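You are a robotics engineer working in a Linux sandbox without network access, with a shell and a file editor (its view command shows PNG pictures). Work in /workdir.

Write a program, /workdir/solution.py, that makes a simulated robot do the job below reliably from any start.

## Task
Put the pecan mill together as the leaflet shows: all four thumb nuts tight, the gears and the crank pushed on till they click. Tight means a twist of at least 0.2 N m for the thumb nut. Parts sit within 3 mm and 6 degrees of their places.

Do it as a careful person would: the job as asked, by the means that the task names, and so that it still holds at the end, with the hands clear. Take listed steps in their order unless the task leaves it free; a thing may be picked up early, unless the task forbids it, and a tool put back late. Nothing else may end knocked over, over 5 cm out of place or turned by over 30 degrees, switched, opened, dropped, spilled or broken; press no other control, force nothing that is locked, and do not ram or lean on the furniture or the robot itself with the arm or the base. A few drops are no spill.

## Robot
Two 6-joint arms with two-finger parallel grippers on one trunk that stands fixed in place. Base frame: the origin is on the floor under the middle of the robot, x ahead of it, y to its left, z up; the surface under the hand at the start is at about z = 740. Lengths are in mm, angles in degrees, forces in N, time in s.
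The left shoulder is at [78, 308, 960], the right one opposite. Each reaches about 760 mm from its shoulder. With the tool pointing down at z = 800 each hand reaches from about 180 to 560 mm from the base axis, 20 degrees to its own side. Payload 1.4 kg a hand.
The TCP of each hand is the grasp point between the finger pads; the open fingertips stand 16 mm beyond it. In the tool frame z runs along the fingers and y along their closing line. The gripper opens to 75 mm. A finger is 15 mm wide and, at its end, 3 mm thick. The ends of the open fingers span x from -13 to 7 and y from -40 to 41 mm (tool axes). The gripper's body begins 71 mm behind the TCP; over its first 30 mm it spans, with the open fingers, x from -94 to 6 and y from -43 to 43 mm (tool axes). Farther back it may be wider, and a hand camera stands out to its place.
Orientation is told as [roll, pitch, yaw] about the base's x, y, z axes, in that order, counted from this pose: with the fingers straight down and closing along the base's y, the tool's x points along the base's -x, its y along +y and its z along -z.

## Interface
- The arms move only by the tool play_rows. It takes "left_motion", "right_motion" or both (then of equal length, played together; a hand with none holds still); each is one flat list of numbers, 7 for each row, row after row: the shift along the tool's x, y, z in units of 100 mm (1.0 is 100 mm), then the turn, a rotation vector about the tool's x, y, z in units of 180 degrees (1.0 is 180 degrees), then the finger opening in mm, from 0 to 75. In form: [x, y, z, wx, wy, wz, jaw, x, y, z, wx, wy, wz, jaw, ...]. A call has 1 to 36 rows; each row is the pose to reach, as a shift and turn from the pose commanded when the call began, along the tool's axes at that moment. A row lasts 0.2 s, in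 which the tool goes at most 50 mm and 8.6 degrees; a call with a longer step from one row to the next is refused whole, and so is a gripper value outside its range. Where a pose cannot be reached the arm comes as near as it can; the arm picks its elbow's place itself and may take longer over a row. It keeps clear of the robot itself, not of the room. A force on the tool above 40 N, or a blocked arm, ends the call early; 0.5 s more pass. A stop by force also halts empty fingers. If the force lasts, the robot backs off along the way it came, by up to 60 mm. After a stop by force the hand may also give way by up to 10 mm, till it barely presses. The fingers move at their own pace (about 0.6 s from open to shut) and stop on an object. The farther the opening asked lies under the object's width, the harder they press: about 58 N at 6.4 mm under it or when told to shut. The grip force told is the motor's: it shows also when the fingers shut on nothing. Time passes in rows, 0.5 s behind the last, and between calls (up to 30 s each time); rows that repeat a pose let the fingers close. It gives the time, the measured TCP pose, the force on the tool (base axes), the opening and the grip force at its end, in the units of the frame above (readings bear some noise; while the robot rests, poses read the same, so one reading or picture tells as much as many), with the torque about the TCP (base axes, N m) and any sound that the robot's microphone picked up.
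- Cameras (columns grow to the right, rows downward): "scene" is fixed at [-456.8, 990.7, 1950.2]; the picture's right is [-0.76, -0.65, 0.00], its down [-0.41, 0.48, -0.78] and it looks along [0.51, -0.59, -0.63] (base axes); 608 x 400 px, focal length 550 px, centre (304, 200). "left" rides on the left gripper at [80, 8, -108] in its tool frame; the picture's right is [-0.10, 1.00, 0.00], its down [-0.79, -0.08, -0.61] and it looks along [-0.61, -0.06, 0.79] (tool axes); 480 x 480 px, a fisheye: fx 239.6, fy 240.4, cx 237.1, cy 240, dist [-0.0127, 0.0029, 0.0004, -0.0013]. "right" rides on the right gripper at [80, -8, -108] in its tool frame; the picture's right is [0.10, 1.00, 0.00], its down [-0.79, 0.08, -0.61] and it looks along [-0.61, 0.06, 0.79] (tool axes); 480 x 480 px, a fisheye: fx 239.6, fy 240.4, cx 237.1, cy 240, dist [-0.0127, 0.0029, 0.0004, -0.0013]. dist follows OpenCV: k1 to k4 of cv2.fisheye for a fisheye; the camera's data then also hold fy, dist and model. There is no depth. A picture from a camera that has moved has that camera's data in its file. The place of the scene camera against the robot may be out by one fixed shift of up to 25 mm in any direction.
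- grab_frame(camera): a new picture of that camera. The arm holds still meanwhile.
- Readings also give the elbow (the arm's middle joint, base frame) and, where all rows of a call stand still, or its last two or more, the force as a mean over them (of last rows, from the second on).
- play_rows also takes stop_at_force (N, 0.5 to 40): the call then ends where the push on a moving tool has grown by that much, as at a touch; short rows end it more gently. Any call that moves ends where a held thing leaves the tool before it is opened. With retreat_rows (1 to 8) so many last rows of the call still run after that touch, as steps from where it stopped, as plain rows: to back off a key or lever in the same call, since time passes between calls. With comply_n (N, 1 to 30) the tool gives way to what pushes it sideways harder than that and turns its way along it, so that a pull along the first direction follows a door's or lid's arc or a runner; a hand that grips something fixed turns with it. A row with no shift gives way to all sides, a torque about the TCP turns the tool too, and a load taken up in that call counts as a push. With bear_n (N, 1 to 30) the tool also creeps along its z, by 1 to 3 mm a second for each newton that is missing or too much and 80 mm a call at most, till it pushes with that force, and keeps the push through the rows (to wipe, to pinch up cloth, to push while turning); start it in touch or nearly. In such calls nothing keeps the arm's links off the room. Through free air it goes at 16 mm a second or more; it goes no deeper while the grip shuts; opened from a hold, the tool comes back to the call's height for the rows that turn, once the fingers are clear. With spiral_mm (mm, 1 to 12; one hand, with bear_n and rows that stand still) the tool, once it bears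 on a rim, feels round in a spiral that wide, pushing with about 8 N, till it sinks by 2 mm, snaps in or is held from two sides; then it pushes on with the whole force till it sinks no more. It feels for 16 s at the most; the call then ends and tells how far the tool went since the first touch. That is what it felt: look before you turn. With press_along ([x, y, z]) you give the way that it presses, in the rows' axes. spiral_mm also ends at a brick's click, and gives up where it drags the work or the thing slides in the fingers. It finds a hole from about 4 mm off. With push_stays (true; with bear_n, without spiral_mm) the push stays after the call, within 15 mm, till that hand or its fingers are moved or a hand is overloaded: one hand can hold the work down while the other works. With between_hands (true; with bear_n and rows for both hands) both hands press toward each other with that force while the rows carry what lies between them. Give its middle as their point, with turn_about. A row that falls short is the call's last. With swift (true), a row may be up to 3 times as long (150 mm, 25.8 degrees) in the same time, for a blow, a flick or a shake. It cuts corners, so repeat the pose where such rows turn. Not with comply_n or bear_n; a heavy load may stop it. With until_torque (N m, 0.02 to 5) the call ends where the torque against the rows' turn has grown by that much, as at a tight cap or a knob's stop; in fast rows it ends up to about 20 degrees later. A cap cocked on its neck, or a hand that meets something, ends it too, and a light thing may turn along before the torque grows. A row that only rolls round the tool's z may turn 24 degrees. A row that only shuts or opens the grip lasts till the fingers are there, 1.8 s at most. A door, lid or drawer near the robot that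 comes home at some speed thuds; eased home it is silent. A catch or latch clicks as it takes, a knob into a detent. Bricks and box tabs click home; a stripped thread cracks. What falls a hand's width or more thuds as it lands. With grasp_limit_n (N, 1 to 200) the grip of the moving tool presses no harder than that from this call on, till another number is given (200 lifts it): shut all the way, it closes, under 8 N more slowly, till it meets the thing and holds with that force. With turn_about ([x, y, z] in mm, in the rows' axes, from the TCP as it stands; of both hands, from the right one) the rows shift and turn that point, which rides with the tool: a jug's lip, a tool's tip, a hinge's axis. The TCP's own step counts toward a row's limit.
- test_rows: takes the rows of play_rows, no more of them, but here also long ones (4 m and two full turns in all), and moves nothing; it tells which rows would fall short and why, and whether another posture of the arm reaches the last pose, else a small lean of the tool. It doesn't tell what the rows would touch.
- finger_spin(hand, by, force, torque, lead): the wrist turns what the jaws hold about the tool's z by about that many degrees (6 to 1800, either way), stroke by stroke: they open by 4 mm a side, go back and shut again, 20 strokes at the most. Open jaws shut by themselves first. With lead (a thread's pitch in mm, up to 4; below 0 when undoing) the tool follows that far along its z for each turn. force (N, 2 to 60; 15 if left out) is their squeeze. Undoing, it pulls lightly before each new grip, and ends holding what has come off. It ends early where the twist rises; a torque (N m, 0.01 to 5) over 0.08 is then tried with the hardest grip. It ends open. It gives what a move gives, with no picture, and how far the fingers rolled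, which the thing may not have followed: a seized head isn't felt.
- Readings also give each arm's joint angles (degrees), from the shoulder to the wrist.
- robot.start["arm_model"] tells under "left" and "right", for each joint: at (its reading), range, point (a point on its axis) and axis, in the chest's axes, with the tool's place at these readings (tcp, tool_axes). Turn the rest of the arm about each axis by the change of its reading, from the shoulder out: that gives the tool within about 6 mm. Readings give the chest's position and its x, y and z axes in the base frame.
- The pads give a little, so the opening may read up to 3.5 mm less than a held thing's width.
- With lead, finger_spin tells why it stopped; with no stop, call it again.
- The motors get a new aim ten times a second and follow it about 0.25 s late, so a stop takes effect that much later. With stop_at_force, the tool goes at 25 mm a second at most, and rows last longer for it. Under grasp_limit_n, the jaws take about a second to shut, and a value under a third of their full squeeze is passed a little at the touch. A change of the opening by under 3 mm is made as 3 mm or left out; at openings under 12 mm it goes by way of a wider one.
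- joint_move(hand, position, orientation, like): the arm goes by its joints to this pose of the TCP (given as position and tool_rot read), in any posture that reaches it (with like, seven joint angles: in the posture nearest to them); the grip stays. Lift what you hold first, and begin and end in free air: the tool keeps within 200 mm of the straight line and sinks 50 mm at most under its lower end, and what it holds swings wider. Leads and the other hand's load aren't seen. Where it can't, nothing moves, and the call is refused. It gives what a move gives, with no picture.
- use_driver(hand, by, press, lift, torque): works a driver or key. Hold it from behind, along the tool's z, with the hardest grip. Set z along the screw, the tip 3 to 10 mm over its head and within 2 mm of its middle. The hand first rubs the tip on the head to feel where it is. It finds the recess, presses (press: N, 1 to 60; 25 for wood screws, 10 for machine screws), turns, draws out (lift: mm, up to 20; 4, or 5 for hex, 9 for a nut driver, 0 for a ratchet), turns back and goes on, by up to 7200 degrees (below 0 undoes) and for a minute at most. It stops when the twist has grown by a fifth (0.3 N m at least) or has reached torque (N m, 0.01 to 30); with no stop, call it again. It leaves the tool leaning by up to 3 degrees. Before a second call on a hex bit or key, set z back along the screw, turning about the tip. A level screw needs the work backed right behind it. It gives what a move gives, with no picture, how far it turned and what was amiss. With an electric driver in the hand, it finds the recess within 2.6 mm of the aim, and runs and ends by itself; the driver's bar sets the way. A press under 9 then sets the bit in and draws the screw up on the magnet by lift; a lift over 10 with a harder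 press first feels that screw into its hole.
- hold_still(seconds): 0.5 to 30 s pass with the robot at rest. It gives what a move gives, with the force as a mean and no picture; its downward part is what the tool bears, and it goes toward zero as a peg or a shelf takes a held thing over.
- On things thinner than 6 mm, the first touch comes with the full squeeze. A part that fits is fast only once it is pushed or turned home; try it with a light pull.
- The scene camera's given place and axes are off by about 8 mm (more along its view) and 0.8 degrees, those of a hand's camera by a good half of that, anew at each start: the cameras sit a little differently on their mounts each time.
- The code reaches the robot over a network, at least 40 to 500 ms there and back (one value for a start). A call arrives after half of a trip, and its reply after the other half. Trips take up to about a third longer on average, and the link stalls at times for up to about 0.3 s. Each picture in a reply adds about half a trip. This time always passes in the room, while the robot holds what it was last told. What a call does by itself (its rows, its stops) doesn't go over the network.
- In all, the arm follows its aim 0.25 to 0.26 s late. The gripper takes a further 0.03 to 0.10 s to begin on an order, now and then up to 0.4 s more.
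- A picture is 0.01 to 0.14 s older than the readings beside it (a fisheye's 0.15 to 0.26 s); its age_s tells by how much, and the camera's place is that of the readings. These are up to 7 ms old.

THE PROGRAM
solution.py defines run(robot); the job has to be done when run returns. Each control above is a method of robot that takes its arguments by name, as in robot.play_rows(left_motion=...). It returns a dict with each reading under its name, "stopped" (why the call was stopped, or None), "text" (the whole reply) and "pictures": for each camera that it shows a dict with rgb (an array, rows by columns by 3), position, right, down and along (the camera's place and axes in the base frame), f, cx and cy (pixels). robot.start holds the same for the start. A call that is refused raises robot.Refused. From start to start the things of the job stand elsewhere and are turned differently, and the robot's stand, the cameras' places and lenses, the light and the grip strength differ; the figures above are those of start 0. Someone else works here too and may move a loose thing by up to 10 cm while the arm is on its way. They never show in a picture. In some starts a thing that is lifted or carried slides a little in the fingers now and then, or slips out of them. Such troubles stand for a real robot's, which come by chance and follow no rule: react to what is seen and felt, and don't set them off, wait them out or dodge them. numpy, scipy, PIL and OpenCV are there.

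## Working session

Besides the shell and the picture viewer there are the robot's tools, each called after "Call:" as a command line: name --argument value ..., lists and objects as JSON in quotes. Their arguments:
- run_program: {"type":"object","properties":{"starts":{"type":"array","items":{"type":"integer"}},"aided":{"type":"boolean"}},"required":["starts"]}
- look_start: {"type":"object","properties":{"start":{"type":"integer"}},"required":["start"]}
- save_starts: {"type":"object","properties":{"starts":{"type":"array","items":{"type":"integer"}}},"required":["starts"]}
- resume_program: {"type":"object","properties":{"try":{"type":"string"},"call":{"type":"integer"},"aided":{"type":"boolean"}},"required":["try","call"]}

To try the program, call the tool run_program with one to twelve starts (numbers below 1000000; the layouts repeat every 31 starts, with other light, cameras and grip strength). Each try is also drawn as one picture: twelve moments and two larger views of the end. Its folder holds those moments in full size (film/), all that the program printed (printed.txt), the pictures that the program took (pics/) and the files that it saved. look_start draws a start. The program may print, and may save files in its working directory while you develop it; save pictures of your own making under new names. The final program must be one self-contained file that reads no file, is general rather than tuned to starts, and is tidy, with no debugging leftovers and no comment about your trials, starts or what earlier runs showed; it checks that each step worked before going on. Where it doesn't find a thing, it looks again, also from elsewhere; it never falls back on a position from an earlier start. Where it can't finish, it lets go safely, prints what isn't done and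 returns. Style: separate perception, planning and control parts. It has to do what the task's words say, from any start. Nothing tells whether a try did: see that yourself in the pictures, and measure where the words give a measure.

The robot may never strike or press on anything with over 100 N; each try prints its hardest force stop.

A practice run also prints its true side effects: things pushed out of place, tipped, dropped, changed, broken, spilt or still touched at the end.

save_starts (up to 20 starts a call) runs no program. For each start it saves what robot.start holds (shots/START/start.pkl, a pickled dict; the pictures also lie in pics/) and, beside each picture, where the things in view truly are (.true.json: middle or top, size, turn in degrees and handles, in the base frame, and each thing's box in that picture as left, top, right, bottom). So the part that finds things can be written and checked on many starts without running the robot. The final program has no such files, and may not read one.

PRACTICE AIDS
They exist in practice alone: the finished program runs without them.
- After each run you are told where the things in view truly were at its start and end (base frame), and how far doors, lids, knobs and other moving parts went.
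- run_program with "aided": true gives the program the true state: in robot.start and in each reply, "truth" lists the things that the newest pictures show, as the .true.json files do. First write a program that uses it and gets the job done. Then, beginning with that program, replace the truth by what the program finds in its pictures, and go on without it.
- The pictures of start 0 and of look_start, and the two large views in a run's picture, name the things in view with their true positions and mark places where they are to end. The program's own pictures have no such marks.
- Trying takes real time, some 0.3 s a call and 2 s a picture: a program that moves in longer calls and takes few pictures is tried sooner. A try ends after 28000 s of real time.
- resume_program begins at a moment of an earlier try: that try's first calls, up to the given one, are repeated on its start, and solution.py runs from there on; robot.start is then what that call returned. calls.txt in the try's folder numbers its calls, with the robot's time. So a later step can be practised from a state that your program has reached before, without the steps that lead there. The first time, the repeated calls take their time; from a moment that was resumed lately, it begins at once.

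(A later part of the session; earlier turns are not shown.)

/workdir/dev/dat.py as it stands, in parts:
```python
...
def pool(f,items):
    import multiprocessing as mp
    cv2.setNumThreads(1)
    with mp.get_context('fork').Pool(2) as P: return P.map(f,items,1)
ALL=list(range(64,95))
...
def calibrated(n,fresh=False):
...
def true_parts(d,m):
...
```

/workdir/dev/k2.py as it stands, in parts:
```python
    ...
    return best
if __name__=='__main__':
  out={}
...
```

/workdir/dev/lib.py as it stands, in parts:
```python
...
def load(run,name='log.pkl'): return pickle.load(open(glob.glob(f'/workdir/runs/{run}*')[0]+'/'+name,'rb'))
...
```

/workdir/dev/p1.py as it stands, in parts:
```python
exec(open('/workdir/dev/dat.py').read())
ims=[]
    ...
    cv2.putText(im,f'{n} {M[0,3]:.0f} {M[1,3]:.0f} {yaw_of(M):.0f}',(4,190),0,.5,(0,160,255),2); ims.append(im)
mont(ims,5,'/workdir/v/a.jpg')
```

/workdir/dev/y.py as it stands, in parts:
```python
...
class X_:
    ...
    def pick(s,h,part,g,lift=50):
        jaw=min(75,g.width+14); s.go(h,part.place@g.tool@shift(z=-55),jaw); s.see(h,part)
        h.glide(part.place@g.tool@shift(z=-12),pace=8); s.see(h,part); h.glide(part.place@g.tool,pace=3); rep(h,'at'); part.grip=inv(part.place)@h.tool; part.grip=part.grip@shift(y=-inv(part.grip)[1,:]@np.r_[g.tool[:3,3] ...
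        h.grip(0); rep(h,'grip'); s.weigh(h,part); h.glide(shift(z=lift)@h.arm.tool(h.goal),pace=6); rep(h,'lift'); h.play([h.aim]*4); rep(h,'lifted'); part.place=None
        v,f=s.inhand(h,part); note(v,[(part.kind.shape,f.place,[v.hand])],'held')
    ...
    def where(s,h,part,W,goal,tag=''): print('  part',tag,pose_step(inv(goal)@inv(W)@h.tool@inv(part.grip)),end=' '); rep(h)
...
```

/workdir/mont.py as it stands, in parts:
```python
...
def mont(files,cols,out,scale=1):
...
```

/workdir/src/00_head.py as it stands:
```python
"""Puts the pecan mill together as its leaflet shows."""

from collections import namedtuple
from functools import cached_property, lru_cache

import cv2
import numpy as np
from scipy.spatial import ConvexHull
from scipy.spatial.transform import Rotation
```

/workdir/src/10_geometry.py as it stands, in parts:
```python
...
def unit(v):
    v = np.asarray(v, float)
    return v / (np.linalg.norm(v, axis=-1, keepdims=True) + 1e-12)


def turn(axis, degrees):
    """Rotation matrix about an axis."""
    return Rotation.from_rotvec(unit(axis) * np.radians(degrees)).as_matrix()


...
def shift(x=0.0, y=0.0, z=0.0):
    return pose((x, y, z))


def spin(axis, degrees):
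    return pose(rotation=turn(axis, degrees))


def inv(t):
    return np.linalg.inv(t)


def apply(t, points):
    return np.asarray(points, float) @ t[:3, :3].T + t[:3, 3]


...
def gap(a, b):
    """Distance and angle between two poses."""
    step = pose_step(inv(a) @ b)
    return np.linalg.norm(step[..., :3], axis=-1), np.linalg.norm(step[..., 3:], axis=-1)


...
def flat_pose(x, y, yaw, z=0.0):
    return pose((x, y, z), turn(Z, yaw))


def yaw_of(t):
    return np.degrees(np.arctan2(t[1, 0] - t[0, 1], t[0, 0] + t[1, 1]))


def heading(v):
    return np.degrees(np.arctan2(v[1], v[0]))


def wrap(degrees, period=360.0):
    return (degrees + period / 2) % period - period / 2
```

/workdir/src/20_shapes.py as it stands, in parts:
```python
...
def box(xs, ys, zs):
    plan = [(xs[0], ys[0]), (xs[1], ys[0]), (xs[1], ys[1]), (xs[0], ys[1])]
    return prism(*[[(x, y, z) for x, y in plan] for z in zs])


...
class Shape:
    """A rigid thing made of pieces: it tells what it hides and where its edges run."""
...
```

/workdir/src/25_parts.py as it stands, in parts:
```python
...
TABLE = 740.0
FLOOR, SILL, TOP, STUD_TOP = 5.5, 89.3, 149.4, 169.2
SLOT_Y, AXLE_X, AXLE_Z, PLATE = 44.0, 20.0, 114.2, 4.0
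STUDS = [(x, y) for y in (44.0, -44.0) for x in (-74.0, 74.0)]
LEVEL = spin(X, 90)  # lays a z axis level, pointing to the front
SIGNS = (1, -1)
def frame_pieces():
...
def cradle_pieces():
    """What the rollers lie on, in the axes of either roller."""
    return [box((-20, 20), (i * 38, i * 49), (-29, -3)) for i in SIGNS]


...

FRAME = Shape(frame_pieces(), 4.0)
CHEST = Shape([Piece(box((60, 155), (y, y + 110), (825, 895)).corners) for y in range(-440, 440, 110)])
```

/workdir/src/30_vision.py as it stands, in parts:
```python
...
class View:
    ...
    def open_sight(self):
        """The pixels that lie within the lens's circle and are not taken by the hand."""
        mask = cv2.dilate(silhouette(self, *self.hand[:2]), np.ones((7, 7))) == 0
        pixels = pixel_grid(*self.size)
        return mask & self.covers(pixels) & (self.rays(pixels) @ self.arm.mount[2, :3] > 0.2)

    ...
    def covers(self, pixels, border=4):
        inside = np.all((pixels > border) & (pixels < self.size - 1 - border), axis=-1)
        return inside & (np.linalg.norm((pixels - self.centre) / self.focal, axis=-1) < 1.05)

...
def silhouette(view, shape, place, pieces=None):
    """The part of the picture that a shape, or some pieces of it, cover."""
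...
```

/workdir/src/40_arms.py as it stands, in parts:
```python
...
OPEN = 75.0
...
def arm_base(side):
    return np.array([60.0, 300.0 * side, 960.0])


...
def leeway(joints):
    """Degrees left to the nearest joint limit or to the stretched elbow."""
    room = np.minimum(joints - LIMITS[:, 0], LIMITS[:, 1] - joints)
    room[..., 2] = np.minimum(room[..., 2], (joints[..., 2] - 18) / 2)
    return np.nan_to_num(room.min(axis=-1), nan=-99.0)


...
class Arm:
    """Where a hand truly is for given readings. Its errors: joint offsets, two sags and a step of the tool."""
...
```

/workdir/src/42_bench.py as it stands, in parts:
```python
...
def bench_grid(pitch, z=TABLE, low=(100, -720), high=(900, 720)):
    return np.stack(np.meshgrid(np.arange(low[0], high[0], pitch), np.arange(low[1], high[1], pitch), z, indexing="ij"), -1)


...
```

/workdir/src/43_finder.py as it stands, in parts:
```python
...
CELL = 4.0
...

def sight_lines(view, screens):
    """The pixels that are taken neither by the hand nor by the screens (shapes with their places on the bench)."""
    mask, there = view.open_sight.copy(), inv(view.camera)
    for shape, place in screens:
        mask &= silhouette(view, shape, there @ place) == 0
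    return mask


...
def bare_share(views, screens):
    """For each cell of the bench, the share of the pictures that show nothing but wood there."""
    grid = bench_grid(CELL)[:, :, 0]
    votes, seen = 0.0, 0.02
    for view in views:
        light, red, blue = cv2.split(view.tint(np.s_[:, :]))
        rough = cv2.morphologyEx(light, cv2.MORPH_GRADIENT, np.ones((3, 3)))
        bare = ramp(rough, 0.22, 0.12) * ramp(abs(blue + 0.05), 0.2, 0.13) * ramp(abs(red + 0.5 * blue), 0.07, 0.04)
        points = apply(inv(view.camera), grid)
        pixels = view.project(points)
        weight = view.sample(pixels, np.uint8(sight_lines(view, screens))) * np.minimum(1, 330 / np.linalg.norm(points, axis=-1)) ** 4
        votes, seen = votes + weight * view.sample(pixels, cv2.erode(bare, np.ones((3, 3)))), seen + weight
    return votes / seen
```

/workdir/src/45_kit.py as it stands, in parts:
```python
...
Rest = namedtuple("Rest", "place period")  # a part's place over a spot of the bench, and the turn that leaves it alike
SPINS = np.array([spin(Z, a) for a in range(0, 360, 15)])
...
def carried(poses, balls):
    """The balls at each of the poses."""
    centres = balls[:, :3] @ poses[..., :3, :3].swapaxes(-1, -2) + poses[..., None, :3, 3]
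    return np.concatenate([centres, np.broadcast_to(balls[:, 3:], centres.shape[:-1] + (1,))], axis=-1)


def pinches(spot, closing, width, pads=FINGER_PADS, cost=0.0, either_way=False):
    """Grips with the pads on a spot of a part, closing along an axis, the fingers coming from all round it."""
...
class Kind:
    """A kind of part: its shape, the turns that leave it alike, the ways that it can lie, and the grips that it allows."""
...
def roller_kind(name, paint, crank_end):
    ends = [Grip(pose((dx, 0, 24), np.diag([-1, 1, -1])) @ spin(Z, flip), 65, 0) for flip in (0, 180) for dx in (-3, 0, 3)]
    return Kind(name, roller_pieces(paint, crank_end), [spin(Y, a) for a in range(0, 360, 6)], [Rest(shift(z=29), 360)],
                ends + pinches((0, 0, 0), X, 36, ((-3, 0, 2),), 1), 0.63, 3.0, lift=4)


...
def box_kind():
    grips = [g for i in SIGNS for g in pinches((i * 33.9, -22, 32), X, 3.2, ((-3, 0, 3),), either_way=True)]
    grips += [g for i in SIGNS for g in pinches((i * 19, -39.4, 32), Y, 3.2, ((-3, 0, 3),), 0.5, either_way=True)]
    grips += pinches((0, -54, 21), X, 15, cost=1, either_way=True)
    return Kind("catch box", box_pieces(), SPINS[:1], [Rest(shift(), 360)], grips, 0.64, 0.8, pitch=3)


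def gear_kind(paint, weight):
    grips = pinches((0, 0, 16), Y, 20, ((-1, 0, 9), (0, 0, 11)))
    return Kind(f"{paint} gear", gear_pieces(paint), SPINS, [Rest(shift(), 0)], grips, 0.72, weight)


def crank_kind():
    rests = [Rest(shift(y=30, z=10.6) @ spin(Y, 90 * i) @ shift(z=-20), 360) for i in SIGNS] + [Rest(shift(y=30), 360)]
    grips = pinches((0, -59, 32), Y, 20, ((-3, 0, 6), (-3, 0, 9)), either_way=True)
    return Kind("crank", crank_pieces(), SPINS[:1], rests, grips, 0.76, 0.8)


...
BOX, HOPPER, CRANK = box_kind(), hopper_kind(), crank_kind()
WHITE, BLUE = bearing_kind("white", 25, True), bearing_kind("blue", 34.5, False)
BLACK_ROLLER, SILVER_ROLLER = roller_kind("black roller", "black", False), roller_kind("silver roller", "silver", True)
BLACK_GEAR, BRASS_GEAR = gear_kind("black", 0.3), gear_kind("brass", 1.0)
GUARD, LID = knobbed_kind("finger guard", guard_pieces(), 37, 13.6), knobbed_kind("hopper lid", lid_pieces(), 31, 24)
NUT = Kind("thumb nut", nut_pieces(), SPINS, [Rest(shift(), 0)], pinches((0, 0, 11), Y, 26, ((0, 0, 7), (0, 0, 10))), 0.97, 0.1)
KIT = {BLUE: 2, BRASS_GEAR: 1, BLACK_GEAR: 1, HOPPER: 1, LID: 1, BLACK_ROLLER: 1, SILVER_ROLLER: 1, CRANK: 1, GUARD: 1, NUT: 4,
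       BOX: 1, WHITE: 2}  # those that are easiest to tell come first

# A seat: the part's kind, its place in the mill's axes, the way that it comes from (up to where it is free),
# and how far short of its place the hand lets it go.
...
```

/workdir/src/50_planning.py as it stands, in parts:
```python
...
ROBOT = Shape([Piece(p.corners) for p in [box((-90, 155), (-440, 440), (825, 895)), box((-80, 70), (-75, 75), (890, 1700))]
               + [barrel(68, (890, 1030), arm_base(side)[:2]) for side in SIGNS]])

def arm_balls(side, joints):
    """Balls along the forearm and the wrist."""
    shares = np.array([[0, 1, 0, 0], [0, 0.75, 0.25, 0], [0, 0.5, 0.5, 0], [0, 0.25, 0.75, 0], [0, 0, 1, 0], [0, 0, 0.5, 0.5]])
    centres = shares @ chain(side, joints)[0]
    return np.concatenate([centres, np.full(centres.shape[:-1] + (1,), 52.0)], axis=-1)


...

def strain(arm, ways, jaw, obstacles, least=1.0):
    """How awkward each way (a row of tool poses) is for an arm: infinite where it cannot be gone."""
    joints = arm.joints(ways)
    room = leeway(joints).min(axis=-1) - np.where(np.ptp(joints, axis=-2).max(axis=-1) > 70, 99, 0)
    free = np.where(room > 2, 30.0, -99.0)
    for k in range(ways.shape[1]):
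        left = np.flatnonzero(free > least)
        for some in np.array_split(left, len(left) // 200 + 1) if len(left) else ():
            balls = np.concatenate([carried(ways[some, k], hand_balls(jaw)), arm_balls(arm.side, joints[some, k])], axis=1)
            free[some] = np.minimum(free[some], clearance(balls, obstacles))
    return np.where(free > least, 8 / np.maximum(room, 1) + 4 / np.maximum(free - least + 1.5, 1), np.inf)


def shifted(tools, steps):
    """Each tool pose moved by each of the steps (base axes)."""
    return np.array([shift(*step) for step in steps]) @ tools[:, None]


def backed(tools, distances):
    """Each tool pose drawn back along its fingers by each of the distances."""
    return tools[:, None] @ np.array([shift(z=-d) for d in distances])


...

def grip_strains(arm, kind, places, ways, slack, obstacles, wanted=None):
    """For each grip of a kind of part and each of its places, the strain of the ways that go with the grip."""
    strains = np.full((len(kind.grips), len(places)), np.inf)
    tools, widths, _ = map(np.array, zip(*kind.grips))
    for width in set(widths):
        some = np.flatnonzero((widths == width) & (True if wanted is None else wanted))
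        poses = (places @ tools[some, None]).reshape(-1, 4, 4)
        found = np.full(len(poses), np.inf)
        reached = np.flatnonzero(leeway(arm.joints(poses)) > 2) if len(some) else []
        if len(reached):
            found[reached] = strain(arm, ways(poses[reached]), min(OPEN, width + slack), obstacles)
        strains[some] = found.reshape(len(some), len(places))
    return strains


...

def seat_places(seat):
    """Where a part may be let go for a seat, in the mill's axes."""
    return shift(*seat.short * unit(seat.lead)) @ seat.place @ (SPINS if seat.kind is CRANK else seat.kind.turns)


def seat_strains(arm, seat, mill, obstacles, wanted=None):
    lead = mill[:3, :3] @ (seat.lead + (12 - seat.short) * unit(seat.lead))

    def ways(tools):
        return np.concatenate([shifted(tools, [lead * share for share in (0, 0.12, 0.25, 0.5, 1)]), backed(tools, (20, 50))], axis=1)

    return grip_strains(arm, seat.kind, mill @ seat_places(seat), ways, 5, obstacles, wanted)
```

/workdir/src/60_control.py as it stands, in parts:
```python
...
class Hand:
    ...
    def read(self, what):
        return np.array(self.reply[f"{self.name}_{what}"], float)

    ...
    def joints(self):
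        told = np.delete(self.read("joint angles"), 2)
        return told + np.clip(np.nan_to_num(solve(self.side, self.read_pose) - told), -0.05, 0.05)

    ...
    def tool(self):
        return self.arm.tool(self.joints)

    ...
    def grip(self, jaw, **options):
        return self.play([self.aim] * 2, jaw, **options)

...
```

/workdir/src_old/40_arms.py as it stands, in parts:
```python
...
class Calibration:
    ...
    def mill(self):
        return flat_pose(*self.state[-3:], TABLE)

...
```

```bash
cd /workdir; python3 - <<'E'
s=open('src/45_kit.py').read()
s=s.replace('''    grips += pinches((0, -54, 21), X, 15, cost=1, either_way=True)
    return Kind("catch box"''','''    grips += pinches((0, -54, 21), X, 15, cost=1, either_way=True)
    return Kind("catch box"''')
s=s.replace('''    grips = pinches((0, -59, 32), Y, 20, ((-3, 0, 6), (-3, 0, 9)), either_way=True)
''','''    grips = pinches((0, -59, 32), Y, 20, ((-3, 0, 6), (-3, 0, 9)), 1, either_way=True)
    grips += [g for a in (0, 45, 90, 135) for g in pinches((0, 0, 12), turn(Z, a) @ Y, 21, ((-1, 0, 9), (0, 0, 11)), either_way=True)]
''')
s=s[:s.index('# A seat: the part')]+'''WEBS = [g for i in SIGNS for y in (-15, 0, 15) for g in pinches((47 * i, y, 137), X, 6, ((-3, 0, 0),), abs(y) / 30, True)]
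MILL = Kind("mill frame", frame_pieces(), SPINS[:1], [], WEBS, 0.5, 25.0, pitch=4)


class Seat:
    """A part's place in the mill's axes, the way that it comes from (up to where it is free), how far short of its
    place the hand lets it go, and the grips that serve."""

    def __init__(self, kind, place, lead, short=0.0, serves=lambda grip: True):
        self.kind, self.place, self.out, self.lead, self.short = kind, place, unit(lead), np.linalg.norm(lead), short
        self.serving = np.array([serves(grip) for grip in kind.grips])
        self.stops = shift(*short * self.out) @ place @ (SPINS if kind is CRANK else kind.turns)


def head_on(grip):
    """True for a grip on a hub that can push hard along the hub's axis."""
    return grip.tool[2, 2] < -0.92 and np.hypot(*grip.tool[:2, 3]) < 10


BOX_SEAT = Seat(BOX, shift(0, -23, FLOOR), -95 * Y, 48)
BOX_HOME = Seat(BOX, BOX_SEAT.place, -40 * Y, serves=lambda grip: grip.width == 15)
WHITE_SEATS = [Seat(WHITE, shift(0, y, SILL), 68 * Z) for y in (SLOT_Y, -SLOT_Y)]
ROLLER_SEATS = [Seat(kind, shift(x, 0, AXLE_Z), 45 * Z) for kind, x in ((BLACK_ROLLER, -AXLE_X), (SILVER_ROLLER, AXLE_X))]
BLUE_SEATS = [Seat(BLUE, shift(0, y, AXLE_Z), 43 * Z) for y in (SLOT_Y, -SLOT_Y)]
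HOPPER_SEAT = Seat(HOPPER, shift(z=TOP), 28 * Z)
NUT_SEATS = [Seat(NUT, shift(x, y, TOP + PLATE + 1), 24 * Z, 7) for x, y in STUDS]
GEAR_SEATS = [Seat(BLACK_GEAR, shift(-AXLE_X, -55, AXLE_Z) @ LEVEL, -26 * Y),
              Seat(BRASS_GEAR, shift(AXLE_X, -55, AXLE_Z) @ LEVEL, -43 * Y)]
CRANK_SEAT = Seat(CRANK, shift(AXLE_X, -75, AXLE_Z) @ LEVEL, -24 * Y)
CRANK_HOME = Seat(CRANK, CRANK_SEAT.place, -10 * Y, serves=head_on)
GUARD_SEAT = Seat(GUARD, shift(z=157), 61 * Z)
LID_SEAT = Seat(LID, shift(z=202), 20 * Z)
LEAFLET = [BOX_SEAT, *WHITE_SEATS, *ROLLER_SEATS, *BLUE_SEATS, HOPPER_SEAT, *NUT_SEATS, *GEAR_SEATS, CRANK_SEAT, GUARD_SEAT, LID_SEAT]
'''
open('src/45_kit.py','w').write(s)
s=open('src/50_planning.py').read()
s=s[:s.index('def seat_places')]+'''def seat_strains(arm, seat, mill, obstacles, wanted=True):
    lead = mill[:3, :3] @ seat.out * (seat.lead + 12 - seat.short)

    def ways(tools):
        return np.concatenate([shifted(tools, [lead * share for share in (0, 0.12, 0.25, 0.5, 1)]), backed(tools, (20, 50))], axis=1)

    return grip_strains(arm, seat.kind, mill @ seat.stops, ways, 5, obstacles, wanted & seat.serving)
'''
s=s.replace('''def grip_strains(arm, kind, places, ways, slack, obstacles, wanted=None):''','''def grip_strains(arm, kind, places, ways, slack, obstacles, wanted=True):''').replace('''(widths == width) & (True if wanted is None else wanted))''','''(widths == width) & wanted)''')
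open('src/50_planning.py','w').write(s)
E
cat > dev/p2.py <<'E'
exec(open('/workdir/dev/dat.py').read())
for k in list(KIT)+[MILL]: print(k.name,len(k.grips),len(k.balls),end='; ')
print(CRANK_HOME.serving.sum(),BOX_HOME.serving.sum(),[round(np.degrees(np.arccos(-g.tool[2,2]))) for g in BRASS_GEAR.grips])
arms=[Arm(s,np.eye(4)) for s in (1,-1)]
S=[BOX_SEAT,BOX_HOME,*WHITE_SEATS,*ROLLER_SEATS,*BLUE_SEATS,*GEAR_SEATS,CRANK_HOME]
def f(c):
    M=flat_pose(*c,TABLE); out=[]
    for s in S:
        k=LEAFLET.index({BOX_HOME:BOX_SEAT,CRANK_HOME:CRANK_SEAT}.get(s,s)); obs=[(ROBOT,np.eye(4)),(FRAME,M)]+[(q.kind.shape,M@q.place) for q in LEAFLET[:k]]
        w=np.array([g.cost<1.5 for g in s.kind.grips])
        out.append([seat_strains(a,s,M,obs,w).min() for a in arms])
    return np.array(out)
C=[(x,y,a) for a in (-90,-60,-30,0,30) for x in range(340,580,30) for y in range(-180,200,60)]
t=time.time(); R=np.array(pool(f,C)); print(time.time()-t); pickle.dump((C,R),open('/workdir/dev/p2.pkl','wb'))
R=R.reshape(5,8,7,len(S),2); print(np.round(R[0,3,3].T,1))
for i in range(8)[::-1]: print(340+30*i,' | '.join(' '.join((f'{R[a,i,j].min(1).max():3.1f}' if np.isfinite(R[a,i,j].min(1).max()) else f' {"bkwwrRBBgGc"[R[a,i,j].min(1).argmax()]} ') for j in range(7)[::-1]) for a in range(5)))
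E
python3 dev/p2.py
```

```text
blue bearing 177 90; brass gear 12 219; black gear 12 219; hopper 28 424; hopper lid 94 226; black roller 37 208; silver roller 36 220; crank 436 194; finger guard 130 160; thumb nut 72 96; catch box 80 322; white bearing 179 86; mill frame 52 1288; 76 40 [80, 70, 60, 50, 40, 30, 20, 10, 0, 0, 10, 20]
245.34809350967407
[[0.6 inf 1.4 0.9 2.  0.9 0.9 0.8 inf inf inf]
 [0.6 inf 1.4 0.9 0.9 2.  0.9 0.8 inf inf inf]]
550  k   k   k   k   k   k   k  |  k   w   w   w   k   k   k  | 2.2  r   k   k   k   k   k  |  k   k   w   r   w   r   c  |  k   k   k   k   k   k   k 
520  k   k   k   k   k   k   k  |  k  2.3  r   w   k   k   k  | 1.7 1.9  k   k   k   k   k  |  k   k   r   r   r  1.9  c  |  k   k   k   k   k   k   k 
490  k   k   k   k   k   k   k  | 4.0 2.0 2.0  r   w   k   k  | 1.5 1.6 1.9  k   k   k   k  | 1.9  k  3.8  r  2.0 1.7  c  |  k   k   k   k   c   c   c 
460  k   k   k   k   k   k   k  | 2.5 1.8 1.7 2.1  c   k   k  | 1.5 1.5 1.7  k   k   k   k  | 1.6 3.4  k  2.5 1.7 1.5  c  |  k   k   k   c   c   c   c 
430  c   k   k   k   k   k   c  | 2.0 1.7 1.6 1.8  c   k   k  | 1.5 1.5 1.6 2.9  k   k  4.4 | 1.5 1.8  k  2.3 1.7 1.5 3.1 | 2.4  k   c   c   c   c   c 
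400  c   c   k   k   k   c   G  |  c   c   c   c   c   k   k  | 1.4 1.5 1.5 1.8  k   k  3.7 | 1.5 1.6 4.7 2.5 1.7 1.6 2.5 | 1.7 1.7 1.6  c   c   c   c 
370  b   b   b   b   b   b   b  |  c   c   c   c   G   G   k  | 1.4 1.4 1.5 1.7  k   k  3.2 | 1.5 1.5 1.8 3.1 1.8 1.6 2.1 | 1.6 1.6 1.5  c   c   c   c 
340  b   b   b   b   b   b   b  |  b   b   b   b   b   b   b  | 1.4 1.4 1.5 2.6  k   k  2.8 | 1.5 1.5 1.7 5.0 1.8 1.6 1.8 | 1.5 1.6 1.5 4.7  c   c   c 
```

```bash
cd /workdir; python3 - <<'E'
s=open('src/45_kit.py').read()
s=s.replace('''    grips += pinches((0, -54, 21), X, 15, cost=1, either_way=True)
''','''    grips += [g for a in range(0, 360, 20) for g in pinches((0, -54.5, 21), turn(Y, a) @ X, 15, ((-1, 0, 9),), 1)]
''')
s=s.replace('''    grips += [g for a in (0, 45, 90, 135) for g in pinches((0, 0, 12), turn(Z, a) @ Y, 21, ((-1, 0, 9), (0, 0, 11)), either_way=True)]
''','''    grips += [g for a in (0, 45, 90, 135) for g in pinches((0, 0, 12), turn(Z, a) @ Y, 21, ((0, 0, 10),), either_way=True)]
''')
s=s.replace("grip.tool[2, 2] < -0.92","grip.tool[2, 2] < -0.86")
s=s.replace('''    grips = pinches((0, 0, 16), Y, 20, ((-1, 0, 9), (0, 0, 11)))
''','''    grips = [g for g in pinches((0, 0, 16), Y, 20, ((-1, 0, 9), (0, 0, 11), (0, 0, 13))) if head_on(g)]
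''')
i=s.index('def head_on'); j=s.index('BOX_SEAT = '); ho=s[i:j]; s=s[:i]+s[j:]
s=s.replace('def gear_kind',ho+'def gear_kind')
s=s.replace("np.hypot(*grip.tool[:2, 3]) < 10","np.hypot(*grip.tool[:2, 3]) < 12")
open('src/45_kit.py','w').write(s)
E
sed -i 's/for a in (-90,-60,-30,0,30) for x in range(340,580,30) for y in range(-180,200,60)/for a in (-90,-75,-60,0) for x in range(370,580,30) for y in range(-120,200,60)/; s/reshape(5,8,7/reshape(4,7,6/; s/range(8)\[::-1\]: print(340/range(7)[::-1]: print(370/; s/for j in range(7)/for j in range(6)/; s/for a in range(5)/for a in range(4)/' dev/p2.py
cat >> dev/p2.py <<'E'
for i in range(7)[::-1]: print(370+30*i,' | '.join(' '.join(''.join(c for c,v in zip("bkwWrRuUgGc",R[a,i,j].min(1)) if v>2.5).ljust(4) for j in range(6)[::-1]) for a in range(4)))
print([(round(np.degrees(np.arccos(-g.tool[2,2]))),np.round(inv(g.tool)[:3,3],0)) for g in BRASS_GEAR.grips])
E
python3 dev/p2.py
```

```text
blue bearing 177 90; brass gear 14 219; black gear 14 219; hopper 28 424; hopper lid 94 226; black roller 37 208; silver roller 36 220; crank 277 194; finger guard 130 160; thumb nut 72 96; catch box 326 322; white bearing 179 86; mill frame 52 1288; 54 286 [30, 30, 20, 20, 10, 10, 0, 0, 0, 10, 10, 20, 20, 30]
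164.71299767494202
[[0.6 inf 1.4 1.  2.  0.9 0.9 0.8 0.7 0.8 1. ]
 [0.6 inf inf 1.2 1.1 inf 1.3 0.8 0.6 0.8 1. ]]
550  k   k   k   k   k   k  |  k   k   k   k   k   k  |  k   k   k   k   k   k  |  k   k   k   k   k   k 
520  k   k   k   k   k   k  |  k   k   k   k   k   k  |  k   k   k   k   k   k  |  k   k   k   k   k   k 
490  k   k   k   k   k   k  |  k   k   k   k   k   k  |  k   k   k   k   k   k  |  k   k   k   k   k   k 
460  k   k   k   k   k   k  |  k   k   k   k   k   k  |  k   k   k   k   k   k  |  k   k   k   k   k   k 
430  k   k   k   k   k   k  |  k   k   k   k   k   k  |  k   k   k   k   k   k  |  k   k   k   k   k   k 
400  k   k   k   k   k   k  |  k   k   k   k   k   k  |  k   k   k   k   k   k  |  k   k   k   k   k   k 
370  b   b   b   b   b   b  |  k   k   k   k   k   k  |  k   k   k   k   k   k  |  k   k   k   k   k   k 
550 kwru kwru kwru kwWrRu kwRu kwRu | kwr  kwr  kwr  kwr  kwWr kwWrRu | kr   kwr  kwr  kwr  kwWr kwrR | k    kr   kWr  kr   kwr  kr  
520 kwru kwr  kw   kwu  kw   kwR  | k    kr   kwr  kwr  kwr  kwr  | k    k    kr   kwr  kwWr kwr  | k    k    kr   kr   kr   k   
490 k    k    kw   kw   kw   k    | k    k    k    kw   kw   kw   | k    k    k    kr   kwr  kwr  | k    k    k    kr   k    k   
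460 k    k    k    kw   k    k    | k    k    k    k    kw   kw   | k    k    k    k    kr   kw   | k    k    k    k    k    k   
430 kgGc kgGc kgGc kgGc kgGc kgGc | kgGc kgGc kgGc kgGc kgGc kgGc | k    k    k    k    k    kg   | k    k    k    k    k    k   
400 kgGc kgGc kgGc kgGc kgGc kgGc | kgGc kgGc kgGc kgGc kgGc kgGc | kgGc kgc  kgc  kgGc kgGc kgGc | k    k    k    k    k    k   
370 bkgGc bkgGc bkgGc bkgGc bkgGc bkgGc | kgGc kgGc kgGc kgGc kgGc kgGc | kgGc kgGc kgGc kgGc kgGc kgGc | k    k    k    k    k    k   
[(30, array([ 8.,  0., 25.])), (30, array([ 8.,  0., 27.])), (20, array([ 5.,  0., 26.])), (20, array([ 5.,  0., 28.])), (10, array([ 3.,  0., 27.])), (10, array([ 3.,  0., 29.])), (0, array([-1.,  0., 25.])), (0, array([ 0.,  0., 27.])), (0, array([ 0.,  0., 29.])), (10, array([-3.,  0., 27.])), (10, array([-3.,  0., 29.])), (20, array([-5.,  0., 26.])), (20, array([-5.,  0., 28.])), (30, array([-8.,  0., 27.]))]
```

```bash
cd /workdir; sed -i 's/g.cost<1.5/g.cost<1.9/' dev/p2.py; sed -i '$d' dev/p2.py; python3 dev/p2.py | tail -14
```

```text
550  w   w   w   w   w   w  |  w   w   w   w   w   w  |  r   w   w   w   w   w  | 2.2  r   w   r   w   r 
520  w   w   w   w   w   w  | 2.2 3.4  w   w   w   w  | 1.9 2.2  r   w   w   w  | 1.7 1.9  r   r   r  1.9
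490 2.1 2.2  w   w   w  2.2 | 1.4 1.9 2.4  w   w   w  | 1.3 1.8 2.0  r   w   w  | 1.2 1.7 2.0  r  2.0 1.7
460 1.4 1.3 1.4  w  1.4 1.3 | 1.1 1.3 1.4 1.4  w  4.5 | 1.1 1.2 1.7 2.1 3.0  w  | 1.1 1.2 1.7 2.5 1.7 1.2
430  g   g   k   k   k   g  |  g   g   g   g   g   g  | 1.0 1.1 1.2 1.8 2.4  g  | 1.0 1.0 1.2 1.9 1.2 1.0
400  g   g   k   k   k   g  |  g   k   g   g   g   g  |  g   g   g   g   g   g  | 0.9 1.0 1.1 1.4 1.1 1.0
370  b   b   b   b   b   b  |  k   k   k   k   k   k  |  g   k   k   k   k   g  | 0.9 1.0 1.0 1.2 1.0 1.0
550 wru  wru  wru  wWrRu wRu  wRu  | wr   wr   wr   wr   wWr  wWrRu | r    wr   wr   wr   wWr  wrR  |      r    Wr   r    wr   r   
520 wru  wr   w    wu   w    wR   |      r    wr   wr   wr   wr   |           r    wr   wWr  wr   |           r    r    r        
490           w    w    w         |                w    w    w    |                r    wr   wr   |                r             
460                w              |                     w    w    |                     r    w    |                              
430 gGc  gGc  kgGc kgGc kgGc gGc  | gGc  gGc  gGc  gGc  gGc  gGc  |                          g    |                              
400 kgGc kgGc kgGc kgGc kgGc kgGc | gGc  kgGc gGc  gGc  gGc  gGc  | gGc  gc   gc   gGc  gGc  gGc  |                              
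370 bkgGc bkgGc bkgGc bkgGc bkgGc bkgGc | kgGc kgGc kgGc kgGc kgGc kgGc | gGc  kgGc kgGc kgGc kgGc gGc  |                              
```

```bash
cd /workdir; python3 - <<'E'
s=open('src/00_head.py').read()
s=s.replace("from scipy.spatial import ConvexHull\n","from scipy.ndimage import distance_transform_edt\nfrom scipy.spatial import ConvexHull\nfrom scipy.spatial.distance import cdist\n")
open('src/00_head.py','w').write(s)
s=open('src/43_finder.py').read()
s=s.replace('''    mask, there = view.open_sight.copy(), inv(view.camera)
    for shape, place in screens:
        mask &= silhouette(view, shape, there @ place) == 0
    return mask
''','''    mask, there = np.zeros_like(view.open_sight, np.uint8), inv(view.camera)
    for shape, place in screens:
        mask |= silhouette(view, shape, there @ place)
    return view.open_sight & (cv2.dilate(mask, np.ones((2 * rim + 1,) * 2)) == 0)
''').replace("def sight_lines(view, screens):","def sight_lines(view, screens, rim=0):")
s=s.replace('''    votes, seen = 0.0, 0.02
    for view in views:
        light''','''    votes = seen = 0.1
    for view in views:
        light''').replace("np.uint8(sight_lines(view, screens))) * np.minimum","np.uint8(sight_lines(view, screens, 5))) * np.minimum")
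s=s.replace('"""For each cell of the bench, the share of the pictures that show nothing but wood there."""','"""For each cell of the bench, the share of the pictures that show nothing there but wood or the screens."""')
open('src/43_finder.py','w').write(s)
s=open('src/45_kit.py').read()
s=s.replace("[spin(Y, a) for a in range(0, 360, 6)], [Rest(shift(z=29), 360)],\n","[spin(Y, a) for a in range(0, 360, 6)],\n                [Rest(shift(z=z), 360) for z in (29, 18)], ").replace("360) for z in (29, 18)],                 ends","360) for z in (29, 18)], ends")
open('src/45_kit.py','w').write(s)
s=open('src/25_parts.py').read()
s=s.replace("FRAME = Shape(frame_pieces(), 4.0)\n","FRAME, CRADLE = Shape(frame_pieces(), 4.0), Shape(cradle_pieces())\n")
open('src/25_parts.py','w').write(s)
s=open('src/50_planning.py').read()
s=s[:s.index('def grip_strains')]
s=s.replace('''def arm_balls(side''','''class Balls:
    """Balls as an obstacle."""

    def __init__(self, balls):
        self.balls = balls
        self.corners = np.vstack([balls[:, :3] - balls[:, 3:], balls[:, :3] + balls[:, 3:]])

    def depth(self, points):
        return (cdist(points, self.balls[:, :3]) - self.balls[:, 3]).min(axis=1)


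def arm_balls(side''')
s=s.replace("def strain(arm, ways, jaw, obstacles, least=1.0):","def strain(arm, ways, jaw, obstacles, least=1.0):").replace("free = np.where(room > 2, 30.0, -99.0)","free = np.where(room > 1.5 + least, 30.0, -99.0)")
open('src/50_planning.py','w').write(s.rstrip()+'\n')
E
cat > src/48_bench.py <<'E'
# ---------------------------------------------------------------- planning: what is known of the bench

CELLS = bench_grid(CELL)[:, :, 0, :2]


def cell_of(points):
    index = np.round((points[..., :2] - CELLS[0, 0]) / CELL).astype(int)
    return tuple(np.clip(index[..., k], 0, CELLS.shape[k] - 1) for k in (0, 1))


def footprint(*things):
    """The cells within the convex outline of shapes at their places."""
    rows, columns = cell_of(np.vstack([apply(place, shape.corners) for shape, place in things]))
    return cv2.fillConvexPoly(np.zeros(CELLS.shape[:2], np.uint8), cv2.convexHull(np.int32(np.c_[columns, rows])), 1) > 0


def opened(cells, size):
    return cv2.morphologyEx(np.uint8(cells), cv2.MORPH_OPEN, np.ones((size, size))) > 0


class Clutter:
    """Whatever else stands on the bench, as an obstacle. Wide things are taken to rise away from the robot."""

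    def __init__(self, covered):
        height = np.float32(opened(covered, 9))[::2, ::2]
        for row in range(1, len(height)):
            height[row] *= min(1, row) * np.minimum(height[row - 1] + 4 * CELL, 270)
        levels = np.arange(1, 330, 2 * CELL)
        self.distance = np.float16(2 * CELL * distance_transform_edt(height[..., None] < levels) - CELL)
        self.corners = np.array([[*CELLS[0, 0], TABLE], [*CELLS[-1, -1], TABLE + 270]])

    def depth(self, points):
        rows, columns = cell_of(points)
        levels = np.clip(np.round((points[:, 2] - TABLE) / (2 * CELL)).astype(int), 0, self.distance.shape[2] - 1)
        return self.distance[rows // 2, columns // 2, levels]


class Part:
    def __init__(self, kind, place):
        self.kind, self.place = kind, place


class Bench:
    """The mill's place, the places of its seated parts in its axes, the loose parts, and what else takes up room."""

    def __init__(self, mill):
        self.mill, self.seated, self.loose, self.cradles = mill, {}, [], []
        self.covered, self.top, self.clutter = np.zeros(CELLS.shape[:2], bool), np.zeros(CELLS.shape[:2], bool), []

    def add(self, kind, place):
        self.loose.append(Part(kind, place))
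        if kind in (BLACK_ROLLER, SILVER_ROLLER) and place[2, 3] > TABLE + 23.5:
            self.cradles.append((CRADLE, flat_pose(*place[:2, 3], heading(place[:3, 1]) - 90, place[2, 3])))

    def things(self, *without):
        """Shapes with their places, but for some loose parts or seats."""
        return ([(FRAME, self.mill)] + self.cradles
                + [(seat.kind.shape, self.mill @ place) for seat, place in self.seated.items() if seat not in without]
                + [(part.kind.shape, part.place) for part in self.loose if part not in without])

    def obstacles(self, *without):
        return [(ROBOT, np.eye(4))] + self.things(*without)

    def chart(self, bare):
        """Takes note of the cells that do not look bare. Whatever lies between known things is surely bench."""
        self.top |= footprint(*self.things())
        self.covered = opened(~bare, 2)
        self.clutter = [(Clutter(self.covered), np.eye(4))]

    def room(self, without=(), kept_free=False):
        """For each cell the distance to the nearest thing; the bench is taken to end just beyond its sure part."""
        taken = self.covered | kept_free | (distance_transform_edt(~self.top) > 20 / CELL)
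        for thing in self.things(*without):
            taken |= footprint(thing)
        return CELL * distance_transform_edt(~taken)
E
cat > src/52_transfer.py <<'E'
# ---------------------------------------------------------------- planning: taking parts to their seats

Pick = namedtuple("Pick", "cost arm grip place part")  # place: the part's, turned as the grip wants it
Put = namedtuple("Put", "cost place")
PICK_SLACK, SEAT_SLACK = 14, 5  # by how much the fingers open beyond a part's width


def grip_strains(arm, grips, places, ways, slack, obstacles, wanted=True, least=1.0):
    """For each grip on a part and each place of the part, the strain of the way that goes with them."""
    strains = np.full((len(grips), len(places)), np.inf)
    tools, widths, _ = map(np.array, zip(*grips))
    for width in set(widths):
        some = np.flatnonzero((widths == width) & wanted)
        poses = (places @ tools[some, None]).reshape(-1, 4, 4)
        found = np.full(len(poses), np.inf)
        reached = np.flatnonzero(leeway(arm.joints(poses)) > 0) if len(some) else []
        if len(reached):
            found[reached] = strain(arm, ways(poses[reached]), min(OPEN, width + slack), obstacles, least)
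        strains[some] = found.reshape(len(some), len(places))
    return strains


def bench_strains(arm, grips, places, obstacles, wanted=True, least=1.0):
    def ways(tools):
        return np.concatenate([backed(tools, (0, 15, 35, 55)), shifted(tools, [40 * Z])], axis=1)

    return grip_strains(arm, grips, places, ways, PICK_SLACK, obstacles, wanted, least)


def seat_strains(arm, grips, seat, mill, obstacles, wanted=True, least=1.0):
    lead = mill[:3, :3] @ seat.out * (seat.lead + 12 - seat.short)

    def ways(tools):
        return np.concatenate([shifted(tools, [lead * share for share in (0, 0.12, 0.25, 0.5, 1)]), backed(tools, (20, 50))], axis=1)

    return grip_strains(arm, grips, mill @ seat.stops, ways, SEAT_SLACK, obstacles, wanted, least)


def grip_costs(kind):
    return np.array([grip.cost for grip in kind.grips])


def seat_costs(arms, seat, mill, obstacles):
    """For each arm and each grip, what it takes to bring a part into its seat."""
    return np.array([seat_strains(arm, seat.kind.grips, seat, mill, obstacles, seat.serving).min(axis=1)
                     for arm in arms]) + grip_costs(seat.kind)


def picks(arms, part, obstacles, onward=0.0):
    """The ways to pick a part up, the best first, given what each arm's grips cost from there on."""
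    kind, found = part.kind, []
    places = part.place @ kind.turns
    for arm, costs in zip(arms, np.broadcast_to(onward, (len(arms), len(kind.grips)))):
        strains = bench_strains(arm, kind.grips, places, obstacles, np.isfinite(costs)) + costs[:, None]
        found += [Pick(row.min(), arm, grip, places[row.argmin()], part) for grip, row in zip(kind.grips, strains)]
    return sorted((pick for pick in found if pick.cost < np.inf), key=lambda pick: pick.cost)


def resting_places(kind, room, near):
    """Free places for a part to lie in, spot by spot, from a point outward."""
    rests = [rest for rest in kind.rests if apply(rest.place, kind.shape.corners)[:, 2].min() < 6]
    turned = np.array([spin(Z, yaw) @ rest.place for rest in rests for yaw in np.arange(0, max(rest.period, 1), 20)])
    outlines = carried(turned, kind.balls[::3])[..., :2]
    spots, rooms = CELLS[::3, ::3].reshape(-1, 2), room[::3, ::3].ravel()
    order = np.argsort(np.linalg.norm(spots - near, axis=1) - 2 * np.minimum(rooms, kind.shape.radius + 35))
    spots = spots[order[rooms[order] > 20]]
    while len(spots):
        spot, free = spots[0], room[cell_of(outlines + spots[0])].min(axis=1) > 16
        spots = spots[np.linalg.norm(spots - spot, axis=1) > 45 * free.any()]
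        if free.any():
            yield shift(*spot, TABLE) @ turned[free]


def plan_rest(arms, kind, holds, onward, room, near, obstacles, detour=np.inf):
    """The best of some holds (picks) and a place to lay the part down in, from where it can be taken on.

    If it cannot, that costs a detour.
    """
    best = Put(np.inf, None), None
    for count, places in enumerate(resting_places(kind, room, near)):
        alike = (places[:, None] @ kind.turns).reshape(-1, 4, 4)
        there = np.full((len(holds), len(alike)), np.inf)
        for arm in arms:
            own = [k for k, hold in enumerate(holds) if hold.arm is arm]
            if own:
                there[own] = bench_strains(arm, [holds[k].grip for k in own], alike, obstacles)
        there += np.array([hold.cost for hold in holds])[:, None]
        reached = np.isfinite(there).any(axis=0).reshape(len(places), -1).any(axis=1).repeat(len(kind.turns))
        if reached.any():
            on = np.min([(bench_strains(arm, kind.grips, alike[reached], obstacles, np.isfinite(costs)) + costs[:, None]).min(axis=0)
                         for arm, costs in zip(arms, onward)], axis=0).reshape(-1, len(kind.turns)).min(axis=1)
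            costs = there[:, reached] + np.minimum(on, detour).repeat(len(kind.turns))
            k, place = np.unravel_index(costs.argmin(), costs.shape)
            if costs[k, place] < best[0].cost:
                best = Put(costs[k, place], alike[reached][place]), holds[k]
        if best[0].cost < 4 + count or count > 24:
            break
    return best


def some_of(holds, count=24):
    """The best holds and an even choice of the others."""
    return holds[:count // 3] + holds[count // 3::len(holds) // (count - count // 3) + 1]
E
cat > src/54_millplan.py <<'E'
# ---------------------------------------------------------------- planning: where the mill should stand

Shove = namedtuple("Shove", "way in_the_way kept_free")
BASE = Shape([box((-100, 100), (-76, 64), (0, FLOOR))])
LANE = Shape([box((-45, 45), (-190, -76), (0, FLOOR))])  # where the catch box is brought in
HARD_SEATS = [*WHITE_SEATS, *ROLLER_SEATS, *GEAR_SEATS, CRANK_HOME, BOX_HOME, BOX_SEAT, *BLUE_SEATS]


def before(seat, mill):
    """The robot and the mill, as it is when a seat's turn comes."""
    turn_ = next(k for k, other in enumerate(LEAFLET) if other.place is seat.place)
    return [(ROBOT, np.eye(4)), (FRAME, mill)] + [(other.kind.shape, mill @ other.place) for other in LEAFLET[:turn_]]


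def within_reach(arms, mill, limit):
    return all(seat_costs(arms, seat, mill, before(seat, mill)).min() - grip_costs(seat.kind)[seat.serving].min() < limit
               for seat in HARD_SEATS)


def stretch(mills):
    """By how much the mill stands too far from the shoulders, or its front too near the chest, at a rough count."""
    seats = np.array([(mills @ seat.place)[:, :2, 3] for seat in WHITE_SEATS + ROLLER_SEATS])
    far = np.min([np.linalg.norm(seats - arm_base(side)[:2], axis=-1) for side in SIGNS], axis=0).max(axis=0)
    front = (mills @ shift(y=-300))[:, 0, 3]
    return np.max([far - 525, 150 - front, 0.3 * (front - 640), 350 - mills[:, 0, 3]], axis=0)


def flat_ways(start, goal):
    """Ways over the bench between two places: shifting and turning at once, or one after the other."""
    step, angle = goal[:3, 3] - start[:3, 3], wrap(yaw_of(goal) - yaw_of(start))
    shares = np.linspace(0, 1, int(np.linalg.norm(step) / 20 + abs(angle) / 10) + 2)
    late, early = np.clip(2 * shares - 1, 0, 1), np.clip(2 * shares, 0, 1)
    for shifts, turns in ((shares, shares), (early, late), (late, early)):
        way = np.tile(start, (len(shares), 1, 1))
        way[:, :3, 3] += shifts[:, None] * step
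        way[:, :3, :3] = Rotation.from_rotvec(np.radians(angle * turns)[:, None] * Z).as_matrix() @ start[:3, :3]
        yield way


def flat_distance(shape, places, points):
    """For each place of an oblong shape, the distance of points on the bench from it."""
    local = (points - places[:, None, :2, 3]) @ places[:, :2, :2]
    return np.maximum(shape.corners[:, :2].min(0) - local, local - shape.corners[:, :2].max(0)).max(axis=-1)


def shoves(bench, goals):
    """For each goal of the mill that nothing fixed bars, the cheapest way there with the parts that lie in it."""
    barred = bench.covered | np.any([footprint(cradle) for cradle in bench.cradles] + [bench.covered], axis=0)
    brink = ~bench.top & (distance_transform_edt(~bench.top) > 24 / CELL)
    rims = [cells & ~cv2.erode(np.uint8(cells), np.ones((3, 3))).astype(bool) for cells in (barred, brink)]
    groups = [CELLS[rim][::2] for rim in rims] + [apply(part.place, part.kind.balls[::8, :3])[:, :2] for part in bench.loose]
    points, owner = np.vstack(groups), np.repeat(np.arange(len(groups)), [len(group) for group in groups])
    near = np.linalg.norm(points - bench.mill[:2, 3], axis=1) < 480
    points, owner = points[near], owner[near]
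    needed = np.minimum(12, flat_distance(BASE, bench.mill[None], points)[0] - 2)
    in_lane = ~np.isin(owner, [1] + [2 + k for k, part in enumerate(bench.loose) if part.kind is BOX])
    for goal in goals:
        lane = set(owner[in_lane & (flat_distance(LANE, goal[None], points)[0] < np.where(owner, 6, -6))])
        options = []
        for way in flat_ways(bench.mill, goal) if 0 not in lane else ():
            hit = lane | set(owner[flat_distance(BASE, way, points).min(axis=0) < needed])
            if not hit & {0, 1}:
                options.append((len(hit), way, [bench.loose[k - 2] for k in hit]))
        if options:
            yield min(options, key=lambda option: option[0])[1:]


def plan_shove(arms, bench):
    """A way for the mill to where the hands reach all its seats; it may also stay where it is."""
    goals = np.array([bench.mill] + [flat_pose(x, y, yaw, TABLE) for x in range(360, 580, 20) for y in range(-200, 220, 25)
                                     for yaw in range(-225, 50, 15)])
    far, wide = gap(bench.mill, goals)
    costs = (far + wide > 0) + far / 150 + wide / 60 + np.maximum(stretch(goals) + 20, 0) / 20
    order = [k for k in np.argsort(costs) if stretch(goals[k:k + 1])[0] < 0]

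    def effort(found):
        way, in_the_way = found
        return costs[np.all(abs(goals - way[-1]) < 1e-6, axis=(1, 2))].min() + 0.8 * len(in_the_way)

    options = sorted(shoves(bench, goals[order[:900]]), key=effort)
    for limit in (2.4, 5):
        for way, in_the_way in options[:40]:
            if within_reach(arms, way[-1], limit):
                swept = [footprint((BASE, a), (BASE, b)) for a, b in zip(way, way[1:])] + [footprint((LANE, way[-1]))]
                return Shove(way, in_the_way, np.any(swept, axis=0))
    return None


def plan_drag(arms, way, obstacles):
    """The arm and the grip that take the mill the farthest along a way, and how many of its places that covers."""
    best = np.inf, None, None, 0
    tools = np.array([grip.tool for grip in MILL.grips])
    for arm in arms:
        costs = strain(arm, backed(way[0] @ tools, (0, 20, 50)), 20, obstacles + [(FRAME, way[0])]) + grip_costs(MILL)
        for count in range(2, len(way) + 1):
            step = np.concatenate([(way[count - 2] @ tools)[:, None], backed(way[count - 1] @ tools, (0, 45))], axis=1)
            costs = np.maximum(costs, strain(arm, step, 20, obstacles, 6.0) + grip_costs(MILL))
            rating = costs.min() - 10 * count / len(way)
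            if rating < best[0]:
                best = rating, arm, MILL.grips[costs.argmin()], count
    return best[1:]
E
cat > dev/inv2.py <<'E'
exec(open('/workdir/dev/dat.py').read())
K={k.name:k for k in KIT}
def f(n):
    d,V,cal,m=calibrated(n); A,M,P,B=pickle.load(open(f'/workdir/data/inv{n}.pkl','rb'))
    for a,(mo,e) in zip(cal.arms,A): a.mount,a.errors=mo,e
    b=Bench(M); m.first,m.step=M,np.zeros(4)
    for k,pl,s in P: b.add(K[k],pl)
    for k,Q in true_parts(d,m):
        if sum(p.kind is k for p in b.loose)<KIT[k] and not any(p.kind is k and np.linalg.norm(p.place[:2,3]-Q[:2,3])<30 for p in b.loose): b.add(k,Q); print(n,'added',k.name)
    B=bare_share(V,b.things()+[(CHEST,np.eye(4))])
    pickle.dump((A,M,[(p.kind.name,p.place) for p in b.loose],B),open(f'/workdir/data/full{n}.pkl','wb'))
pool(f,ALL)
E
python3 dev/inv2.py
cat > dev/p3.py <<'E'
exec(open('/workdir/dev/dat.py').read())
K={k.name:k for k in KIT}
def bench_of(n):
    A,M,P,B=pickle.load(open(f'/workdir/data/full{n}.pkl','rb')); arms=[Arm(s,a[0]) for s,a in zip((1,-1),A)]
    for a,(mo,e) in zip(arms,A): a.errors=e
    b=Bench(M)
    for k,pl in P: b.add(K[k],pl)
    b.chart(B>.5); return arms,b
def chart(b,n,extra=None):
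    im=np.full(b.top.shape+(3,),255,np.uint8); im[~b.top]=215; im[b.covered]=90; im[b.clutter[0][0].distance[:,:,3].repeat(2,0).repeat(2,1)<0]=0
    if extra is not None: im[extra]=(150,255,150)
    for k,t in enumerate(b.things()): im[footprint(t)]=(0,0,255) if k==0 else (255,120,0)
    im=np.ascontiguousarray(im[::-1,::-1]); cv2.putText(im,str(n),(4,190),0,.5,(0,160,255),2); return im
def f(n):
    arms,b=bench_of(n); t=time.process_time(); s=plan_shove(arms,b); out=f'{n} {b.mill[0,3]:.0f} {b.mill[1,3]:.0f} {yaw_of(b.mill):.0f} -> '
    if s is None: return out+'NONE',chart(b,n)
    g=s.way[-1]; out+=f'{g[0,3]:.0f} {g[1,3]:.0f} {yaw_of(g):.0f} {[p.kind.name for p in s.in_the_way]} t{time.process_time()-t:.0f} '; way=s.way
    while len(way)>1 and gap(way[0],way[-1])[0]+gap(way[0],way[-1])[1]>0.1:
        a,gr,c=plan_drag(arms,way,b.obstacles(*s.in_the_way)[:1]+b.things(*s.in_the_way)[1:]); out+=f'[{a and a.side} {c}/{len(way)}]'
        if c<2: break
        way=way[c-1:]
    return out,chart(b,n,s.kept_free)
if __name__=='__main__':
    R=pool(f,[int(a) for a in sys.argv[1:]] or ALL); print('\n'.join(r[0] for r in R)); mont([r[1] for r in R],5,'/workdir/v/a.jpg')
E
python3 dev/p3.py
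```

```text
multiprocessing.pool.RemoteTraceback: 
"""
Traceback (most recent call last):
  File "/workdir/dev/inv2.py", line 9, in f
    if sum(p.kind is k for p in b.loose)<KIT[k] and not any(p.kind is k and np.linalg.norm(p.place[:2,3]-Q[:2,3])<30 for p in b.loose): b.add(k,Q); print(n,'added',k.name)
                                         ~~~^^^
KeyError: <__main__.Kind object at 0x7fc36e96c910>
"""

The above exception was the direct cause of the following exception:

Traceback (most recent call last):
  File "/workdir/dev/inv2.py", line 12, in <module>
    pool(f,ALL)
    ~~~~^^^^^^^
  File "<string>", line 19, in pool
KeyError: <__main__.Kind object at 0x7fc36e96e350>
multiprocessing.pool.RemoteTraceback: 
"""
Traceback (most recent call last):
  File "/workdir/dev/p3.py", line 15, in f
    arms,b=bench_of(n); t=time.process_time(); s=plan_shove(arms,b); out=f'{n} {b.mill[0,3]:.0f} {b.mill[1,3]:.0f} {yaw_of(b.mill):.0f} -> '
           ~~~~~~~~^^^
  File "/workdir/dev/p3.py", line 4, in bench_of
    A,M,P,B=pickle.load(open(f'/workdir/data/full{n}.pkl','rb')); arms=[Arm(s,a[0]) for s,a in zip((1,-1),A)]
                        ~~~~^^^^^^^^^^^^^^^^^^^^^^^^^^^^^^^^^^^
FileNotFoundError: [Errno 2] No such file or directory: '/workdir/data/full64.pkl'
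"""

The above exception was the direct cause of the following exception:

Traceback (most recent call last):
  File "/workdir/dev/p3.py", line 24, in <module>
    R=pool(f,[int(a) for a in sys.argv[1:]] or ALL); print('\n'.join(r[0] for r in R)); mont([r[1] for r in R],5,'/workdir/v/a.jpg')
  File "<string>", line 19, in pool
FileNotFoundError: [Errno 2] No such file or directory: '/workdir/data/full64.pkl'
```

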